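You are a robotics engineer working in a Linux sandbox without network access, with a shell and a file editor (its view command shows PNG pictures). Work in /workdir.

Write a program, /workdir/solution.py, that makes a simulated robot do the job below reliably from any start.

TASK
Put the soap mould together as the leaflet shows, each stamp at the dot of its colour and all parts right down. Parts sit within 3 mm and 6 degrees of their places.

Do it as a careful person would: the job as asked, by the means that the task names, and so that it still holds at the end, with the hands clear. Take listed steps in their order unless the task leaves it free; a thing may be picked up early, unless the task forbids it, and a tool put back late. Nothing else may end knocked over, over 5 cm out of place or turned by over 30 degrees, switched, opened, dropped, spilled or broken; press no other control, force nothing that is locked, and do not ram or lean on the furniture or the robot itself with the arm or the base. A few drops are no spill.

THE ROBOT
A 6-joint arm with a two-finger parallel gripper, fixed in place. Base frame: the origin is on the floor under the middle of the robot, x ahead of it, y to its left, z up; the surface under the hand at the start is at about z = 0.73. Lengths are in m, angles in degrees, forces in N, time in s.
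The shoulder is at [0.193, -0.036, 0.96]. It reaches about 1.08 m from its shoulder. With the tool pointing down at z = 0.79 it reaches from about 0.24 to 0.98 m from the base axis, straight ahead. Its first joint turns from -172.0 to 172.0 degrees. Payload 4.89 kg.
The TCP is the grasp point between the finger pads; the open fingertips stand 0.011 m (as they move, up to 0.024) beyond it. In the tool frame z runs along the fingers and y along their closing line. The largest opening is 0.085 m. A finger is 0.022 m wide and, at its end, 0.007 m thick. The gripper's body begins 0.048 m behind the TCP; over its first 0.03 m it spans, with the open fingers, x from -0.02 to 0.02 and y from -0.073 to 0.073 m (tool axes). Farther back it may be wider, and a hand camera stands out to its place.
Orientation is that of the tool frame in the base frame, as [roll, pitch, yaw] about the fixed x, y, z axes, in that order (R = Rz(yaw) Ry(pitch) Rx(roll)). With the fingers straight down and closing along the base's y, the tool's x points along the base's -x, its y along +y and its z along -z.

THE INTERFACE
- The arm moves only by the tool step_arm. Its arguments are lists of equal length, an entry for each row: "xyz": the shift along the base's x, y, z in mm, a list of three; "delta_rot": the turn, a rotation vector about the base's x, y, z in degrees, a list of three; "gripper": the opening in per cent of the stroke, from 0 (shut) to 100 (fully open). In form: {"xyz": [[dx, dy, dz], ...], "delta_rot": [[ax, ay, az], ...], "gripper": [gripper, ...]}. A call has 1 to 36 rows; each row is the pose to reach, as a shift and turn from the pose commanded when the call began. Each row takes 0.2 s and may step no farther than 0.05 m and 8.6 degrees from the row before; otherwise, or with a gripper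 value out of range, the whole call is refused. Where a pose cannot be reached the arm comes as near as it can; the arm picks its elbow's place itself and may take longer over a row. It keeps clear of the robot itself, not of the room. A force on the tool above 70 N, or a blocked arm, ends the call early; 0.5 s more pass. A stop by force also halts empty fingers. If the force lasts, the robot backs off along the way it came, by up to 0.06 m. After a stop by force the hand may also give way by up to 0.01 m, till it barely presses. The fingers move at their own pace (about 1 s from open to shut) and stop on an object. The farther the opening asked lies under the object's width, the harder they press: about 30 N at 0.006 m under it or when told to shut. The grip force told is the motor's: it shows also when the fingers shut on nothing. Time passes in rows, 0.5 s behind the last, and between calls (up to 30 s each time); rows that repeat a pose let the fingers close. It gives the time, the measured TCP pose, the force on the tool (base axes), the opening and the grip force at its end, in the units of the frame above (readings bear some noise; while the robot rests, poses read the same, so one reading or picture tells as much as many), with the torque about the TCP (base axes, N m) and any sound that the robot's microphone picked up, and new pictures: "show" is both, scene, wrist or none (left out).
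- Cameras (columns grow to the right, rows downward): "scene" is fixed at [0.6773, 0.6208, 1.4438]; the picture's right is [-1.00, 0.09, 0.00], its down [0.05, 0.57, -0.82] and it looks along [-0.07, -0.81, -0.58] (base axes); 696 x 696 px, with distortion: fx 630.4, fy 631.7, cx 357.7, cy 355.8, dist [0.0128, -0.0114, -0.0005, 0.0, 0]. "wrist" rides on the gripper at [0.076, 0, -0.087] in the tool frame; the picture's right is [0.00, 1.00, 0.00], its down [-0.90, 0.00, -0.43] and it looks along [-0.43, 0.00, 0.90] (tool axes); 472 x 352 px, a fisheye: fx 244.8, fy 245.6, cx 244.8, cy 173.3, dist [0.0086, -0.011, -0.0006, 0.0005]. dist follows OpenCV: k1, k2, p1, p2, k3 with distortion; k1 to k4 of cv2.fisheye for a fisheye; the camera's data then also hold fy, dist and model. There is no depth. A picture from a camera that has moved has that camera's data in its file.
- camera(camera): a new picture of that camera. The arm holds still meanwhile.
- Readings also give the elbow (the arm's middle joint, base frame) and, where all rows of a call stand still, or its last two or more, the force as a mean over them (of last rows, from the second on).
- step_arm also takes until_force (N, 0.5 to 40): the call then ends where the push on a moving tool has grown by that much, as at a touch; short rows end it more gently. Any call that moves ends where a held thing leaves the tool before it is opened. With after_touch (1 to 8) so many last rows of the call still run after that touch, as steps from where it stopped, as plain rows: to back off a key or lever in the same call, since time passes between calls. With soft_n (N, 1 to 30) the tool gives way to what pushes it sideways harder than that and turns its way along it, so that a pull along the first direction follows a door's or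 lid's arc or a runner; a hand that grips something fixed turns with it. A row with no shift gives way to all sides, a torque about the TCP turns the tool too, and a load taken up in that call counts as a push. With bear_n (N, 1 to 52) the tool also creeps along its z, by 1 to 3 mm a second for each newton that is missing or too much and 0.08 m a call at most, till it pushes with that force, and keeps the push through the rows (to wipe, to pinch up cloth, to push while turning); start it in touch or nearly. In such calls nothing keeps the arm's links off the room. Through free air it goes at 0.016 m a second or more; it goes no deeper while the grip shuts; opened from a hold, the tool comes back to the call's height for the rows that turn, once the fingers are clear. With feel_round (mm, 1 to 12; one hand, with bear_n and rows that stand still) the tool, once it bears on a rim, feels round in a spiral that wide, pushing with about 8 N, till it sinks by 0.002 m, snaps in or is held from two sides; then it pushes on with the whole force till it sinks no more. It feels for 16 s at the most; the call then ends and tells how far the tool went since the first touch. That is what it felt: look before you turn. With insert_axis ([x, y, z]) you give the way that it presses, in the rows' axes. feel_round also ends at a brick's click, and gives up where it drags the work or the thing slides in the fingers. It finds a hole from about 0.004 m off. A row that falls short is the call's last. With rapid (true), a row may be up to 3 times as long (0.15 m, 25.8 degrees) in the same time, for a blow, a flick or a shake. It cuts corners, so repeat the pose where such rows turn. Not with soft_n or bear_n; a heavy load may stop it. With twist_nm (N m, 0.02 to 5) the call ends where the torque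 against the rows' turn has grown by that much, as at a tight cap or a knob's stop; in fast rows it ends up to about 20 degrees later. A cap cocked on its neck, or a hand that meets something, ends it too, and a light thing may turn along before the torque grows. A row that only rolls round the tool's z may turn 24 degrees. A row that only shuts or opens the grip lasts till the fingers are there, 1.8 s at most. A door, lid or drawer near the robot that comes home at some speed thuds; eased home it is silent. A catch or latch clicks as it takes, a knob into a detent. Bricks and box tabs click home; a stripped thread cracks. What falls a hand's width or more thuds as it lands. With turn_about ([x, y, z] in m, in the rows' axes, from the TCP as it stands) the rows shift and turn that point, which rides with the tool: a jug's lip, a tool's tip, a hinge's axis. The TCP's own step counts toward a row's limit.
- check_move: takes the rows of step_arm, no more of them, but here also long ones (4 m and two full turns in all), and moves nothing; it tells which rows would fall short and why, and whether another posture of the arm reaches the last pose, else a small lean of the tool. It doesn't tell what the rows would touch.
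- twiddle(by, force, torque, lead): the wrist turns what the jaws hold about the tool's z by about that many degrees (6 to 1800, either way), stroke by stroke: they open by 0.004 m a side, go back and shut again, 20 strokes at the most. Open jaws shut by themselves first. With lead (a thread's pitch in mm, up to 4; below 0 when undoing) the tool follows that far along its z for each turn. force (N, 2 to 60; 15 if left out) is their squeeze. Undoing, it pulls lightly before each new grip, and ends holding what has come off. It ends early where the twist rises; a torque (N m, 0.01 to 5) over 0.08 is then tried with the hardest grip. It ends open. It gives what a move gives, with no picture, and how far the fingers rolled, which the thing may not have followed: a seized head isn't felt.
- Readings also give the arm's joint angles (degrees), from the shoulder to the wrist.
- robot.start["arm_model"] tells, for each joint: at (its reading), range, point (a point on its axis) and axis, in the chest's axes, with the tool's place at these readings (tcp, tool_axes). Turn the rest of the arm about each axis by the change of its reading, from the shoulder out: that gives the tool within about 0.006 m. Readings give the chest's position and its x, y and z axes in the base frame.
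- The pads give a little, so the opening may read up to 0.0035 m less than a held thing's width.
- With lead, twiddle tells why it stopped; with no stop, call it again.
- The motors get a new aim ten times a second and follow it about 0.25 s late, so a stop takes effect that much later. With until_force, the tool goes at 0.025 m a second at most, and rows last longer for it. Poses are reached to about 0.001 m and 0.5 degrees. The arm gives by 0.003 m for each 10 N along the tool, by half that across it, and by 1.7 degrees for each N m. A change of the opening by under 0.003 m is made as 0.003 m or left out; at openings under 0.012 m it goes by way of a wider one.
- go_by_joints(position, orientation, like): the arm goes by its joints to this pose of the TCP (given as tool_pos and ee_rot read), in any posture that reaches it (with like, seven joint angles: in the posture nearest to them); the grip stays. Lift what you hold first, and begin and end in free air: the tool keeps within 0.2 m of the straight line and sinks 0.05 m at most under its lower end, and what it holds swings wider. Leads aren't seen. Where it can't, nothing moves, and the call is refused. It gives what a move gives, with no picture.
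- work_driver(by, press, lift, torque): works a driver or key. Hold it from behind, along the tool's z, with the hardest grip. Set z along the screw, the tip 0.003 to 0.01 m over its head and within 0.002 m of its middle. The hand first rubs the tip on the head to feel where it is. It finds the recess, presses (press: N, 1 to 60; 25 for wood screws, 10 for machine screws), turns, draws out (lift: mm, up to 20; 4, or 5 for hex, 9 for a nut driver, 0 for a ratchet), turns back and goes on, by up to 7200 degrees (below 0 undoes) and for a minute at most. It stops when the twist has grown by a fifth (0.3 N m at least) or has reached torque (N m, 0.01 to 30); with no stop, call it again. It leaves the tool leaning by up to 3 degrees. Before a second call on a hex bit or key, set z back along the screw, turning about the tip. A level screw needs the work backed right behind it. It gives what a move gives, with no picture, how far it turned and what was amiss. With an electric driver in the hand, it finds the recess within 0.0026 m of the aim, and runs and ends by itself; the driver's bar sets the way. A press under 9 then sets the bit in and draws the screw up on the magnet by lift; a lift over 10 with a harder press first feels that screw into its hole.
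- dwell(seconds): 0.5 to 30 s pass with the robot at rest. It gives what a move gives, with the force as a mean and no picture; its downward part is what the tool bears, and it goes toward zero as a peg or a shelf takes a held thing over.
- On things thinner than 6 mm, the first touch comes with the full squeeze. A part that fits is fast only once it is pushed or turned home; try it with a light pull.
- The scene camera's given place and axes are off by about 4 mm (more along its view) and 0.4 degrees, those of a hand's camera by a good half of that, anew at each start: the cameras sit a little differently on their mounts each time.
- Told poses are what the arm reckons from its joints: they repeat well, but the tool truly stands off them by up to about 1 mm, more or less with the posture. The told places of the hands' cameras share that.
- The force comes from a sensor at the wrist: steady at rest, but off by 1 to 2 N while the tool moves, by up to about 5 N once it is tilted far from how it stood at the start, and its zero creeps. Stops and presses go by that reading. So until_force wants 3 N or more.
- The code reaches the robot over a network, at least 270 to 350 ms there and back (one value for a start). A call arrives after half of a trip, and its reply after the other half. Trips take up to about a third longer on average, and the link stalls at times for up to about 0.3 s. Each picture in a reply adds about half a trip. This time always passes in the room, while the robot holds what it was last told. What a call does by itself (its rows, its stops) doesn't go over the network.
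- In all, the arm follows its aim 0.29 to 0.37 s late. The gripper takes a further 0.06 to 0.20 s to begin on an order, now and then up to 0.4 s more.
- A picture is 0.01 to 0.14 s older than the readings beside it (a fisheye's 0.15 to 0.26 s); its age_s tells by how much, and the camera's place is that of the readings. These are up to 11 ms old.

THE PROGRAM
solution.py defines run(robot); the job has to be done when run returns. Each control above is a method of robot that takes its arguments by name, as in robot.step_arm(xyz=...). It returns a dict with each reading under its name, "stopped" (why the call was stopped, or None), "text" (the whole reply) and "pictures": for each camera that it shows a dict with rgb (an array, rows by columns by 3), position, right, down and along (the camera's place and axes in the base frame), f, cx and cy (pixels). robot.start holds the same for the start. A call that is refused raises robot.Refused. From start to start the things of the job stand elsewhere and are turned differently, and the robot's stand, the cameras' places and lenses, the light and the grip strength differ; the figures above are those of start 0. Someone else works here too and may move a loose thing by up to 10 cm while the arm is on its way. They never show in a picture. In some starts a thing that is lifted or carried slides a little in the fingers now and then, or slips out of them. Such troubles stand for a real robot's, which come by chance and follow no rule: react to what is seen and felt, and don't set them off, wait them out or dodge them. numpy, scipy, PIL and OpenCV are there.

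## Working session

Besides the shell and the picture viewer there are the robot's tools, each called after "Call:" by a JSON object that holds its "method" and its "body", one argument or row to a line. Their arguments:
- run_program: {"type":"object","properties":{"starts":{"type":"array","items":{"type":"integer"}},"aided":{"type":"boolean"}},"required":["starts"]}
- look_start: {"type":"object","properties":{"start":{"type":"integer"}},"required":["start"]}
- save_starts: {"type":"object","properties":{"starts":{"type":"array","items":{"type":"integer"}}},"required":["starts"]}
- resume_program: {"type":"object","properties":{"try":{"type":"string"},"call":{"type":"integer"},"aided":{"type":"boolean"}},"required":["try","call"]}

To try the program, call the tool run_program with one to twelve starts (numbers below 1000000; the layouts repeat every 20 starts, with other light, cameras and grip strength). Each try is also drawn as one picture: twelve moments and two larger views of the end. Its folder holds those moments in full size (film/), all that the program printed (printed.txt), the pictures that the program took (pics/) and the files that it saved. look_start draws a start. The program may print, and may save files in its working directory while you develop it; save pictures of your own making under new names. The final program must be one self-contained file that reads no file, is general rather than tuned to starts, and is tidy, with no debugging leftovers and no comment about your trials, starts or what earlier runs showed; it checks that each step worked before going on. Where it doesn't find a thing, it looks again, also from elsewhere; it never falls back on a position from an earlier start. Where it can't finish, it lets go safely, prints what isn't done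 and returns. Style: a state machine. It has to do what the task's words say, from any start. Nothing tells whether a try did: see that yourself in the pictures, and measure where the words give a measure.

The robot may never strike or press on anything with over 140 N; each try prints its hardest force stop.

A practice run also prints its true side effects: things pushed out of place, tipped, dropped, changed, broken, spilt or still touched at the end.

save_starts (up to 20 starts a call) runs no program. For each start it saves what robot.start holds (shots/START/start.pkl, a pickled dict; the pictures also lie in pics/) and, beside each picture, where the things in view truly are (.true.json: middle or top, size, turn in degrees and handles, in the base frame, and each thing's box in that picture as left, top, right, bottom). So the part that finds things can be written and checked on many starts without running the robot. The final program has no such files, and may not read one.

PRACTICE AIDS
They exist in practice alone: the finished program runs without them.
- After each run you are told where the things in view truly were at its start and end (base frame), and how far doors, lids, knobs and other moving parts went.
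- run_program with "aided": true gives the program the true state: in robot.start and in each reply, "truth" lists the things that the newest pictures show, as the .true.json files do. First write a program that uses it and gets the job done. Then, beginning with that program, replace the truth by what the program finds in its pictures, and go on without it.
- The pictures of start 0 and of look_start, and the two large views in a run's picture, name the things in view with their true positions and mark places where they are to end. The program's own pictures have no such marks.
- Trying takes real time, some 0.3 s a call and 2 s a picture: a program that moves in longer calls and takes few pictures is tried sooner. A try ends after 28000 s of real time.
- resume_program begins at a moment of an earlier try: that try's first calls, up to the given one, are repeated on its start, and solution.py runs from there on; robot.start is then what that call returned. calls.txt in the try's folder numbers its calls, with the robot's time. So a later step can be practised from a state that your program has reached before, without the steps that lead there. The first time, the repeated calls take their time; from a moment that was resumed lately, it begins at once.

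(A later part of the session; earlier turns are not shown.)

Call:
{"method": "run_program", "body": {
  "starts": [20,21,22,23,24,25,26,27,28,29],
  "aided": true
}}

```text
start 20: the program ran to its end; ended at 1467 s after 674 calls; force stops 0; side effects: none; picture: runs/014_start20/film.png
truly, at the start (base frame, m): soap mould bed middle [0.536, -0.333, 0.741], turned -133.0 degrees; purple soap stamp middle [0.205, -0.549, 0.749], turned -25.0 degrees; green soap stamp middle [0.285, -0.34, 0.747], turned -65.0 degrees; yellow soap stamp middle [0.296, -0.458, 0.749], turned -45.0 degrees; pink soap stamp middle [0.147, -0.457, 0.749], turned -150.0 degrees; long mould wall middle [0.86, -0.007, 0.761], turned 102.0 degrees; short mould wall middle [0.676, -0.116, 0.762], turned -25.0 degrees; brass yoke middle [0.506, -0.147, 0.746], turned 177.0 degrees; long mould wall middle [0.746, -0.066, 0.764], turned -41.0 degrees; short mould wall middle [0.732, -0.341, 0.75], turned -85.0 degrees; brass yoke middle [0.823, -0.217, 0.752], turned 0.0 degrees; white divider middle [0.368, -0.502, 0.77], turned -135.0 degrees; white divider middle [0.322, -0.548, 0.77], turned -135.0 degrees; white divider middle [0.276, -0.594, 0.77], turned -135.0 degrees; red locking pin middle [0.436, -0.547, 0.777], turned -135.0 degrees; red locking pin middle [0.398, -0.585, 0.777], turned -135.0 degrees
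truly, at the end (base frame, m): soap mould bed middle [0.533, -0.335, 0.741], turned -133.0 degrees; purple soap stamp middle [0.582, -0.282, 0.754], turned 48.0 degrees; green soap stamp middle [0.549, -0.317, 0.754], turned -132.0 degrees; yellow soap stamp middle [0.516, -0.353, 0.754], turned 48.0 degrees; pink soap stamp middle [0.484, -0.388, 0.754], turned -132.0 degrees; long mould wall middle [0.56, -0.359, 0.769], turned 48.0 degrees; short mould wall middle [0.466, -0.409, 0.772], turned -132.0 degrees; brass yoke middle [0.466, -0.409, 0.786], turned -132.0 degrees; long mould wall middle [0.506, -0.311, 0.769], turned -132.0 degrees; short mould wall middle [0.6, -0.261, 0.772], turned -132.0 degrees; brass yoke middle [0.6, -0.26, 0.786], turned 48.0 degrees; white divider middle [0.5, -0.37, 0.78], turned -132.0 degrees; white divider middle [0.533, -0.334, 0.78], turned -132.0 degrees; white divider middle [0.565, -0.299, 0.78], turned -132.0 degrees; red locking pin middle [0.643, -0.267, 0.773], turned -109.0 degrees; red locking pin middle [0.423, -0.402, 0.773], turned -120.0 degrees
lift: the long wall slipped out of the fingers
inspect: the long wall is not where it was
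The mould is put together.
end calls 674 pics 231 t 1467 cpu 110 loose 0 setbacks 2 MB 235

start 21: the program ran to its end; ended at 1773 s after 826 calls; force stops 0; side effects: none; picture: runs/014_start21/film.png
truly, at the start (base frame, m): soap mould bed middle [0.7, -0.36, 0.741], turned -135.0 degrees; purple soap stamp middle [0.408, -0.558, 0.749], turned -53.0 degrees; green soap stamp middle [0.437, -0.447, 0.749], turned -53.0 degrees; yellow soap stamp middle [0.523, -0.471, 0.749], turned -24.0 degrees; pink soap stamp middle [0.372, -0.409, 0.737], turned 43.0 degrees; long mould wall middle [1.046, -0.07, 0.752], turned 117.0 degrees; short mould wall middle [0.807, -0.158, 0.762], turned 143.0 degrees; brass yoke middle [0.867, -0.227, 0.752], turned 91.0 degrees; long mould wall middle [0.915, -0.09, 0.764], turned -50.0 degrees; short mould wall middle [0.967, -0.3, 0.75], turned 106.0 degrees; brass yoke middle [0.693, -0.177, 0.746], turned 81.0 degrees; white divider middle [0.545, -0.556, 0.77], turned -143.0 degrees; white divider middle [0.494, -0.596, 0.77], turned -143.0 degrees; white divider middle [0.442, -0.635, 0.77], turned -143.0 degrees; red locking pin middle [0.607, -0.61, 0.777], turned -143.0 degrees; red locking pin middle [0.564, -0.643, 0.777], turned -143.0 degrees
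truly, at the end (base frame, m): soap mould bed middle [0.7, -0.36, 0.741], turned -135.0 degrees; purple soap stamp middle [0.751, -0.31, 0.754], turned 45.0 degrees; green soap stamp middle [0.717, -0.343, 0.754], turned 45.0 degrees; yellow soap stamp middle [0.684, -0.377, 0.754], turned 45.0 degrees; pink soap stamp middle [0.649, -0.411, 0.754], turned 45.0 degrees; long mould wall middle [0.726, -0.385, 0.769], turned 45.0 degrees; short mould wall middle [0.771, -0.29, 0.772], turned 45.0 degrees; brass yoke middle [0.63, -0.43, 0.786], turned 45.0 degrees; long mould wall middle [0.675, -0.335, 0.769], turned -135.0 degrees; short mould wall middle [0.629, -0.431, 0.772], turned 45.0 degrees; brass yoke middle [0.771, -0.289, 0.786], turned 45.0 degrees; white divider middle [0.666, -0.394, 0.78], turned -135.0 degrees; white divider middle [0.7, -0.36, 0.78], turned -135.0 degrees; white divider middle [0.734, -0.326, 0.78], turned -135.0 degrees; red locking pin middle [0.587, -0.422, 0.773], turned -128.0 degrees; red locking pin middle [0.814, -0.298, 0.773], turned -128.0 degrees
choose: no long wall is in sight
pick: the pin is not where it was
lift: the short wall slipped out of the fingers
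carry: the divider slipped out of the fingers
The mould is put together.
end calls 826 pics 285 t 1773 cpu 181 loose 0 setbacks 5 MB 238

start 22: the program ran to its end; ended at 1300 s after 592 calls; force stops 0; side effects: none; picture: runs/014_start22/film.png
truly, at the start (base frame, m): soap mould bed middle [0.639, -0.225, 0.741], turned -134.0 degrees; purple soap stamp middle [0.297, -0.518, 0.74], turned -172.0 degrees; green soap stamp middle [0.324, -0.3, 0.749], turned -156.0 degrees; yellow soap stamp middle [0.366, -0.387, 0.749], turned 161.0 degrees; pink soap stamp middle [0.21, -0.373, 0.744], turned -140.0 degrees; long mould wall middle [0.919, 0.059, 0.764], turned -49.0 degrees; short mould wall middle [0.832, -0.197, 0.756], turned 174.0 degrees; brass yoke middle [0.731, 0.01, 0.758], turned 43.0 degrees; long mould wall middle [0.841, 0.041, 0.764], turned -46.0 degrees; short mould wall middle [0.846, -0.051, 0.762], turned -136.0 degrees; brass yoke middle [0.765, -0.26, 0.746], turned -64.0 degrees; white divider middle [0.474, -0.396, 0.77], turned -135.0 degrees; white divider middle [0.428, -0.442, 0.77], turned -135.0 degrees; white divider middle [0.382, -0.488, 0.77], turned -135.0 degrees; red locking pin middle [0.542, -0.441, 0.777], turned -135.0 degrees; red locking pin middle [0.503, -0.479, 0.777], turned -135.0 degrees
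truly, at the end (base frame, m): soap mould bed middle [0.639, -0.224, 0.741], turned -134.0 degrees; purple soap stamp middle [0.688, -0.172, 0.754], turned -134.0 degrees; green soap stamp middle [0.655, -0.207, 0.754], turned -134.0 degrees; yellow soap stamp middle [0.622, -0.241, 0.754], turned -134.0 degrees; pink soap stamp middle [0.588, -0.276, 0.754], turned 46.0 degrees; long mould wall middle [0.613, -0.199, 0.769], turned -134.0 degrees; short mould wall middle [0.57, -0.297, 0.772], turned -134.0 degrees; brass yoke middle [0.708, -0.152, 0.786], turned 46.0 degrees; long mould wall middle [0.665, -0.249, 0.769], turned 46.0 degrees; short mould wall middle [0.708, -0.152, 0.772], turned -134.0 degrees; brass yoke middle [0.569, -0.296, 0.786], turned -134.0 degrees; white divider middle [0.606, -0.259, 0.78], turned -134.0 degrees; white divider middle [0.639, -0.225, 0.78], turned -134.0 degrees; white divider middle [0.672, -0.19, 0.78], turned -134.0 degrees; red locking pin middle [0.751, -0.16, 0.773], turned -127.0 degrees; red locking pin middle [0.527, -0.288, 0.773], turned -120.0 degrees
The mould is put together.
end calls 592 pics 197 t 1300 cpu 103 loose 0 setbacks 0 MB 244

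start 23: the program ran to its end; ended at 2250 s after 1079 calls; force stops 0; side effects: none; picture: runs/014_start23/film.png
truly, at the start (base frame, m): soap mould bed middle [0.736, -0.325, 0.741], turned -135.0 degrees; purple soap stamp middle [0.444, -0.512, 0.749], turned 23.0 degrees; green soap stamp middle [0.482, -0.31, 0.74], turned -52.0 degrees; yellow soap stamp middle [0.521, -0.414, 0.749], turned 25.0 degrees; pink soap stamp middle [0.392, -0.438, 0.749], turned -3.0 degrees; long mould wall middle [1.026, 0.026, 0.762], turned -20.0 degrees; short mould wall middle [0.741, -0.162, 0.75], turned -120.0 degrees; brass yoke middle [0.612, -0.256, 0.746], turned 168.0 degrees; long mould wall middle [0.966, -0.071, 0.764], turned -53.0 degrees; short mould wall middle [0.976, -0.297, 0.736], turned 28.0 degrees; brass yoke middle [0.905, -0.401, 0.746], turned 35.0 degrees; white divider middle [0.58, -0.502, 0.77], turned -135.0 degrees; white divider middle [0.534, -0.548, 0.77], turned -135.0 degrees; white divider middle [0.488, -0.594, 0.77], turned -135.0 degrees; red locking pin middle [0.648, -0.547, 0.777], turned -135.0 degrees; red locking pin middle [0.61, -0.585, 0.777], turned -135.0 degrees
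truly, at the end (base frame, m): soap mould bed middle [0.735, -0.325, 0.741], turned -135.0 degrees; purple soap stamp middle [0.786, -0.274, 0.754], turned 45.0 degrees; green soap stamp middle [0.752, -0.308, 0.754], turned -135.0 degrees; yellow soap stamp middle [0.718, -0.342, 0.754], turned 45.0 degrees; pink soap stamp middle [0.685, -0.376, 0.754], turned 45.0 degrees; long mould wall middle [0.76, -0.351, 0.769], turned 45.0 degrees; short mould wall middle [0.664, -0.396, 0.772], turned -135.0 degrees; brass yoke middle [0.805, -0.254, 0.786], turned -135.0 degrees; long mould wall middle [0.709, -0.3, 0.769], turned -135.0 degrees; short mould wall middle [0.805, -0.254, 0.772], turned -135.0 degrees; brass yoke middle [0.664, -0.397, 0.786], turned -135.0 degrees; white divider middle [0.701, -0.359, 0.78], turned -135.0 degrees; white divider middle [0.735, -0.325, 0.78], turned -135.0 degrees; white divider middle [0.768, -0.291, 0.78], turned -135.0 degrees; red locking pin middle [0.623, -0.388, 0.774], turned -151.0 degrees; red locking pin middle [0.848, -0.263, 0.773], turned -112.0 degrees
insert: the green stamp does not go into its seat
insert: row 1 steps farther than a row can; nothing moved
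pick: the pin is not where it was
the short wall may not sit right
final_check: the mould may not be complete
inspect: the short wall is not where it was
Not done: short wall, short wall
end calls 1078 pics 407 t 2250 cpu 196 loose 0 setbacks 17 MB 278

start 24: the program ran to its end; ended at 2619 s after 1238 calls; force stops 0; side effects: none; picture: runs/014_start24/film.png
truly, at the start (base frame, m): soap mould bed middle [0.677, -0.406, 0.741], turned -135.0 degrees; purple soap stamp middle [0.338, -0.683, 0.743], turned 154.0 degrees; green soap stamp middle [0.421, -0.46, 0.749], turned 142.0 degrees; yellow soap stamp middle [0.437, -0.529, 0.749], turned -45.0 degrees; pink soap stamp middle [0.269, -0.55, 0.749], turned -130.0 degrees; long mould wall middle [0.993, -0.014, 0.752], turned -76.0 degrees; short mould wall middle [0.61, -0.261, 0.75], turned -101.0 degrees; brass yoke middle [0.89, -0.393, 0.746], turned 116.0 degrees; long mould wall middle [0.88, -0.116, 0.764], turned -49.0 degrees; short mould wall middle [0.892, -0.256, 0.762], turned 137.0 degrees; brass yoke middle [0.827, -0.39, 0.746], turned 132.0 degrees; white divider middle [0.509, -0.573, 0.77], turned -135.0 degrees; white divider middle [0.463, -0.619, 0.77], turned -135.0 degrees; white divider middle [0.417, -0.665, 0.77], turned -135.0 degrees; red locking pin middle [0.577, -0.618, 0.777], turned -135.0 degrees; red locking pin middle [0.539, -0.656, 0.777], turned -135.0 degrees
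truly, at the end (base frame, m): soap mould bed middle [0.674, -0.409, 0.741], turned -135.0 degrees; purple soap stamp middle [0.725, -0.358, 0.754], turned -135.0 degrees; green soap stamp middle [0.692, -0.392, 0.754], turned -135.0 degrees; yellow soap stamp middle [0.658, -0.426, 0.754], turned 45.0 degrees; pink soap stamp middle [0.623, -0.459, 0.754], turned -135.0 degrees; long mould wall middle [0.7, -0.434, 0.769], turned 45.0 degrees; short mould wall middle [0.604, -0.478, 0.772], turned -135.0 degrees; brass yoke middle [0.746, -0.338, 0.786], turned -135.0 degrees; long mould wall middle [0.649, -0.383, 0.769], turned -135.0 degrees; short mould wall middle [0.746, -0.338, 0.772], turned 45.0 degrees; brass yoke middle [0.604, -0.478, 0.786], turned 45.0 degrees; white divider middle [0.641, -0.442, 0.78], turned -135.0 degrees; white divider middle [0.675, -0.408, 0.78], turned -135.0 degrees; white divider middle [0.709, -0.375, 0.78], turned -135.0 degrees; red locking pin middle [0.611, -0.521, 0.774], turned -144.0 degrees; red locking pin middle [0.788, -0.347, 0.773], turned -111.0 degrees
insert: row 1 steps farther than a row can; nothing moved
insert: the yellow stamp does not go into its seat
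pick: the purple stamp is not where it was
the short wall may not sit right
the divider may not sit right
final_check: the mould may not be complete
Not done: short wall, divider
end calls 1236 pics 497 t 2619 cpu 214 loose 1 setbacks 27 MB 239

start 25: the program ran to its end; ended at 1620 s after 742 calls; force stops 0; side effects: none; picture: runs/014_start25/film.png
truly, at the start (base frame, m): soap mould bed middle [0.703, -0.433, 0.741], turned -137.0 degrees; purple soap stamp middle [0.409, -0.628, 0.749], turned -45.0 degrees; green soap stamp middle [0.403, -0.446, 0.74], turned -131.0 degrees; yellow soap stamp middle [0.52, -0.454, 0.737], turned 54.0 degrees; pink soap stamp middle [0.352, -0.548, 0.749], turned -119.0 degrees; long mould wall middle [1.013, -0.217, 0.764], turned -51.0 degrees; short mould wall middle [0.938, -0.368, 0.757], turned -138.0 degrees; brass yoke middle [0.7, -0.281, 0.746], turned -26.0 degrees; long mould wall middle [0.917, -0.167, 0.764], turned -49.0 degrees; short mould wall middle [0.881, -0.497, 0.75], turned -172.0 degrees; brass yoke middle [0.849, -0.18, 0.758], turned -147.0 degrees; white divider middle [0.545, -0.608, 0.77], turned -135.0 degrees; white divider middle [0.499, -0.654, 0.77], turned -135.0 degrees; white divider middle [0.453, -0.7, 0.77], turned -135.0 degrees; red locking pin middle [0.613, -0.653, 0.777], turned -135.0 degrees; red locking pin middle [0.574, -0.691, 0.777], turned -135.0 degrees
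truly, at the end (base frame, m): soap mould bed middle [0.702, -0.433, 0.741], turned -136.0 degrees; purple soap stamp middle [0.754, -0.383, 0.754], turned 43.0 degrees; green soap stamp middle [0.72, -0.416, 0.754], turned -136.0 degrees; yellow soap stamp middle [0.685, -0.449, 0.754], turned 43.0 degrees; pink soap stamp middle [0.651, -0.482, 0.754], turned -136.0 degrees; long mould wall middle [0.727, -0.459, 0.769], turned 44.0 degrees; short mould wall middle [0.938, -0.368, 0.757], turned -138.0 degrees; brass yoke middle [0.7, -0.281, 0.746], turned -26.0 degrees; long mould wall middle [0.677, -0.406, 0.769], turned -136.0 degrees; short mould wall middle [0.881, -0.497, 0.75], turned -172.0 degrees; brass yoke middle [0.849, -0.18, 0.758], turned -147.0 degrees; white divider middle [0.57, -0.627, 0.776], turned -135.0 degrees; white divider middle [0.524, -0.673, 0.776], turned -135.0 degrees; white divider middle [0.478, -0.718, 0.776], turned -135.0 degrees; red locking pin middle [0.649, -0.69, 0.763], turned -147.0 degrees; red locking pin middle [0.588, -0.492, 0.773], turned -147.0 degrees
verify: the pin may not sit right
pick: the pin is not where it was
inspect: the pin is not where it was
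choose: no pin is in sight
inspect: no place to look from
Not done: pin, short wall, short wall, divider, divider, divider, yoke, yoke
end calls 742 pics 312 t 1620 cpu 220 loose 8 setbacks 17 MB 277

start 26: the program ran to its end; ended at 1344 s after 641 calls; force stops 0; side effects: none; picture: runs/014_start26/film.png
truly, at the start (base frame, m): soap mould bed middle [0.721, -0.321, 0.741], turned -140.0 degrees; purple soap stamp middle [0.436, -0.623, 0.746], turned 80.0 degrees; green soap stamp middle [0.458, -0.408, 0.749], turned -45.0 degrees; yellow soap stamp middle [0.508, -0.458, 0.749], turned -45.0 degrees; pink soap stamp middle [0.311, -0.483, 0.744], turned 33.0 degrees; long mould wall middle [1.05, 0.01, 0.745], turned 116.0 degrees; short mould wall middle [1.006, -0.263, 0.736], turned 16.0 degrees; brass yoke middle [0.922, -0.205, 0.752], turned -45.0 degrees; long mould wall middle [0.957, -0.069, 0.764], turned -51.0 degrees; short mould wall middle [0.907, -0.142, 0.762], turned 22.0 degrees; brass yoke middle [0.895, -0.366, 0.746], turned 126.0 degrees; white divider middle [0.58, -0.502, 0.77], turned -135.0 degrees; white divider middle [0.534, -0.548, 0.77], turned -135.0 degrees; white divider middle [0.488, -0.594, 0.77], turned -135.0 degrees; red locking pin middle [0.648, -0.547, 0.777], turned -135.0 degrees; red locking pin middle [0.61, -0.585, 0.777], turned -135.0 degrees
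truly, at the end (base frame, m): soap mould bed middle [0.716, -0.324, 0.741], turned -140.0 degrees; purple soap stamp middle [0.771, -0.277, 0.754], turned -140.0 degrees; green soap stamp middle [0.735, -0.308, 0.754], turned 40.0 degrees; yellow soap stamp middle [0.698, -0.339, 0.754], turned -140.0 degrees; pink soap stamp middle [0.661, -0.37, 0.754], turned 40.0 degrees; long mould wall middle [1.05, 0.01, 0.745], turned 116.0 degrees; short mould wall middle [1.006, -0.263, 0.736], turned 16.0 degrees; brass yoke middle [0.922, -0.205, 0.752], turned -45.0 degrees; long mould wall middle [0.693, -0.296, 0.769], turned -140.0 degrees; short mould wall middle [0.907, -0.142, 0.762], turned 22.0 degrees; brass yoke middle [0.895, -0.366, 0.746], turned 126.0 degrees; white divider middle [0.58, -0.502, 0.77], turned -135.0 degrees; white divider middle [0.534, -0.548, 0.77], turned -135.0 degrees; white divider middle [0.488, -0.594, 0.77], turned -135.0 degrees; red locking pin middle [0.648, -0.547, 0.777], turned -135.0 degrees; red locking pin middle [0.61, -0.585, 0.777], turned -135.0 degrees
inspect: no way to take the long wall
Not done: long wall, pin, pin, pin, pin, short wall, short wall, divider, divider, divider, yoke, yoke
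end calls 641 pics 275 t 1344 cpu 104 loose 12 setbacks 14 MB 312

start 27: the program ran to its end; ended at 2274 s after 1069 calls; force stops 0; side effects: none; picture: runs/014_start27/film.png
truly, at the start (base frame, m): soap mould bed middle [0.629, -0.273, 0.741], turned -133.0 degrees; purple soap stamp middle [0.242, -0.509, 0.744], turned 125.0 degrees; green soap stamp middle [0.34, -0.345, 0.749], turned 133.0 degrees; yellow soap stamp middle [0.414, -0.411, 0.749], turned 161.0 degrees; pink soap stamp middle [0.263, -0.397, 0.745], turned -62.0 degrees; long mould wall middle [0.881, 0.087, 0.761], turned 108.0 degrees; short mould wall middle [0.718, -0.019, 0.762], turned -110.0 degrees; brass yoke middle [0.776, -0.089, 0.758], turned 120.0 degrees; long mould wall middle [0.845, -0.031, 0.764], turned -45.0 degrees; short mould wall middle [0.787, -0.303, 0.75], turned 15.0 degrees; brass yoke middle [0.878, -0.258, 0.752], turned -138.0 degrees; white divider middle [0.474, -0.467, 0.77], turned -135.0 degrees; white divider middle [0.428, -0.512, 0.77], turned -135.0 degrees; white divider middle [0.382, -0.558, 0.77], turned -135.0 degrees; red locking pin middle [0.542, -0.512, 0.777], turned -135.0 degrees; red locking pin middle [0.504, -0.55, 0.777], turned -135.0 degrees
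truly, at the end (base frame, m): soap mould bed middle [0.628, -0.272, 0.741], turned -133.0 degrees; purple soap stamp middle [0.677, -0.219, 0.754], turned -133.0 degrees; green soap stamp middle [0.644, -0.255, 0.754], turned -133.0 degrees; yellow soap stamp middle [0.612, -0.29, 0.754], turned -133.0 degrees; pink soap stamp middle [0.578, -0.324, 0.754], turned 47.0 degrees; long mould wall middle [0.653, -0.297, 0.769], turned 47.0 degrees; short mould wall middle [0.559, -0.345, 0.772], turned -133.0 degrees; brass yoke middle [0.559, -0.345, 0.786], turned 47.0 degrees; long mould wall middle [0.601, -0.248, 0.769], turned -133.0 degrees; short mould wall middle [0.695, -0.199, 0.772], turned 47.0 degrees; brass yoke middle [0.696, -0.2, 0.786], turned -133.0 degrees; white divider middle [0.594, -0.307, 0.78], turned -133.0 degrees; white divider middle [0.627, -0.273, 0.78], turned -133.0 degrees; white divider middle [0.659, -0.237, 0.78], turned -133.0 degrees; red locking pin middle [0.739, -0.207, 0.773], turned -110.0 degrees; red locking pin middle [0.569, -0.387, 0.773], turned -119.0 degrees
carry: the yellow stamp slipped out of the fingers
insert: row 1 steps farther than a row can; nothing moved
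insert: the pink stamp does not go into its seat
line_up: the way down is not free (stopped in row 2: the force on the tool changed by as much as was asked; th
insert: the pink stamp slipped out of the fingers
recover: stopped while rising (out of reach)
Not done: short wall, divider
end calls 1068 pics 419 t 2274 cpu 197 loose 1 setbacks 21 MB 342

start 28: the program ran to its end; ended at 1837 s after 885 calls; force stops 0; side effects: none; picture: runs/014_start28/film.png
truly, at the start (base frame, m): soap mould bed middle [0.699, -0.372, 0.741], turned -140.0 degrees; purple soap stamp middle [0.409, -0.557, 0.749], turned -45.0 degrees; green soap stamp middle [0.399, -0.426, 0.749], turned -179.0 degrees; yellow soap stamp middle [0.503, -0.469, 0.749], turned 73.0 degrees; pink soap stamp middle [0.308, -0.48, 0.743], turned 150.0 degrees; long mould wall middle [0.956, -0.07, 0.764], turned -43.0 degrees; short mould wall middle [0.827, -0.107, 0.762], turned -133.0 degrees; brass yoke middle [0.755, -0.131, 0.752], turned 177.0 degrees; long mould wall middle [0.919, -0.111, 0.764], turned -43.0 degrees; short mould wall middle [0.942, -0.234, 0.762], turned -147.0 degrees; brass yoke middle [0.853, -0.223, 0.752], turned -17.0 degrees; white divider middle [0.544, -0.537, 0.77], turned -135.0 degrees; white divider middle [0.499, -0.583, 0.77], turned -135.0 degrees; white divider middle [0.453, -0.629, 0.77], turned -135.0 degrees; red locking pin middle [0.612, -0.583, 0.777], turned -135.0 degrees; red locking pin middle [0.574, -0.621, 0.777], turned -135.0 degrees
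truly, at the end (base frame, m): soap mould bed middle [0.699, -0.372, 0.741], turned -140.0 degrees; purple soap stamp middle [0.754, -0.325, 0.754], turned 41.0 degrees; green soap stamp middle [0.717, -0.356, 0.754], turned -140.0 degrees; yellow soap stamp middle [0.681, -0.388, 0.754], turned 40.0 degrees; pink soap stamp middle [0.645, -0.418, 0.757], turned -139.0 degrees; long mould wall middle [0.722, -0.399, 0.769], turned 40.0 degrees; short mould wall middle [0.775, -0.308, 0.772], turned -139.0 degrees; brass yoke middle [0.775, -0.307, 0.786], turned -139.0 degrees; long mould wall middle [0.675, -0.345, 0.769], turned -140.0 degrees; short mould wall middle [0.623, -0.437, 0.772], turned -139.0 degrees; brass yoke middle [0.623, -0.436, 0.786], turned 41.0 degrees; white divider middle [0.663, -0.403, 0.78], turned -139.0 degrees; white divider middle [0.698, -0.371, 0.78], turned -139.0 degrees; white divider middle [0.735, -0.34, 0.78], turned -139.0 degrees; red locking pin middle [0.816, -0.319, 0.773], turned -124.0 degrees; red locking pin middle [0.628, -0.48, 0.773], turned -110.0 degrees
the short wall may not sit right
final_check: the mould may not be complete
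inspect: the short wall has been moved
inspect: the short wall is not where it was
choose: no short wall is in sight
the divider may not sit right
Not done: short wall, short wall, divider
end calls 885 pics 348 t 1837 cpu 154 loose 1 setbacks 15 MB 290

start 29: the program ran to its end; ended at 3353 s after 1531 calls; force stops 0; side effects: none; picture: runs/014_start29/film.png
truly, at the start (base frame, m): soap mould bed middle [0.703, -0.357, 0.741], turned -133.0 degrees; purple soap stamp middle [0.408, -0.537, 0.749], turned -145.0 degrees; green soap stamp middle [0.422, -0.443, 0.749], turned -45.0 degrees; yellow soap stamp middle [0.521, -0.452, 0.749], turned -140.0 degrees; pink soap stamp middle [0.315, -0.555, 0.749], turned -102.0 degrees; long mould wall middle [1.025, -0.057, 0.752], turned -46.0 degrees; short mould wall middle [0.849, -0.106, 0.762], turned 38.0 degrees; brass yoke middle [0.645, -0.229, 0.746], turned 34.0 degrees; long mould wall middle [0.916, -0.102, 0.764], turned -45.0 degrees; short mould wall middle [0.855, -0.384, 0.75], turned 42.0 degrees; brass yoke middle [0.936, -0.311, 0.736], turned 61.0 degrees; white divider middle [0.545, -0.537, 0.77], turned -135.0 degrees; white divider middle [0.499, -0.583, 0.77], turned -135.0 degrees; white divider middle [0.453, -0.629, 0.77], turned -135.0 degrees; red locking pin middle [0.613, -0.582, 0.777], turned -135.0 degrees; red locking pin middle [0.574, -0.621, 0.777], turned -135.0 degrees
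truly, at the end (base frame, m): soap mould bed middle [0.703, -0.357, 0.741], turned -133.0 degrees; purple soap stamp middle [0.752, -0.304, 0.754], turned 48.0 degrees; green soap stamp middle [0.719, -0.339, 0.754], turned 47.0 degrees; yellow soap stamp middle [0.686, -0.374, 0.754], turned -133.0 degrees; pink soap stamp middle [0.653, -0.409, 0.754], turned -133.0 degrees; long mould wall middle [0.729, -0.381, 0.769], turned 46.0 degrees; short mould wall middle [0.634, -0.429, 0.772], turned 47.0 degrees; brass yoke middle [0.771, -0.285, 0.786], turned 47.0 degrees; long mould wall middle [0.676, -0.332, 0.769], turned -134.0 degrees; short mould wall middle [0.772, -0.284, 0.772], turned 47.0 degrees; brass yoke middle [0.633, -0.43, 0.786], turned 47.0 degrees; white divider middle [0.67, -0.391, 0.78], turned -133.0 degrees; white divider middle [0.736, -0.322, 0.78], turned -133.0 degrees; white divider middle [0.708, -0.362, 0.793], turned -132.0 degrees; red locking pin middle [0.814, -0.292, 0.773], turned -110.0 degrees; red locking pin middle [0.591, -0.422, 0.773], turned -112.0 degrees
insert: the purple stamp does not go into its seat
carry: the purple stamp slipped out of the fingers
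carry: the green stamp slipped out of the fingers
pick: the pink stamp is not where it was
pick: the pin is not where it was
insert: the divider does not go into its seat
Not done: short wall, short wall
end calls 1531 pics 579 t 3353 cpu 306 loose 0 setbacks 27 MB 221
```

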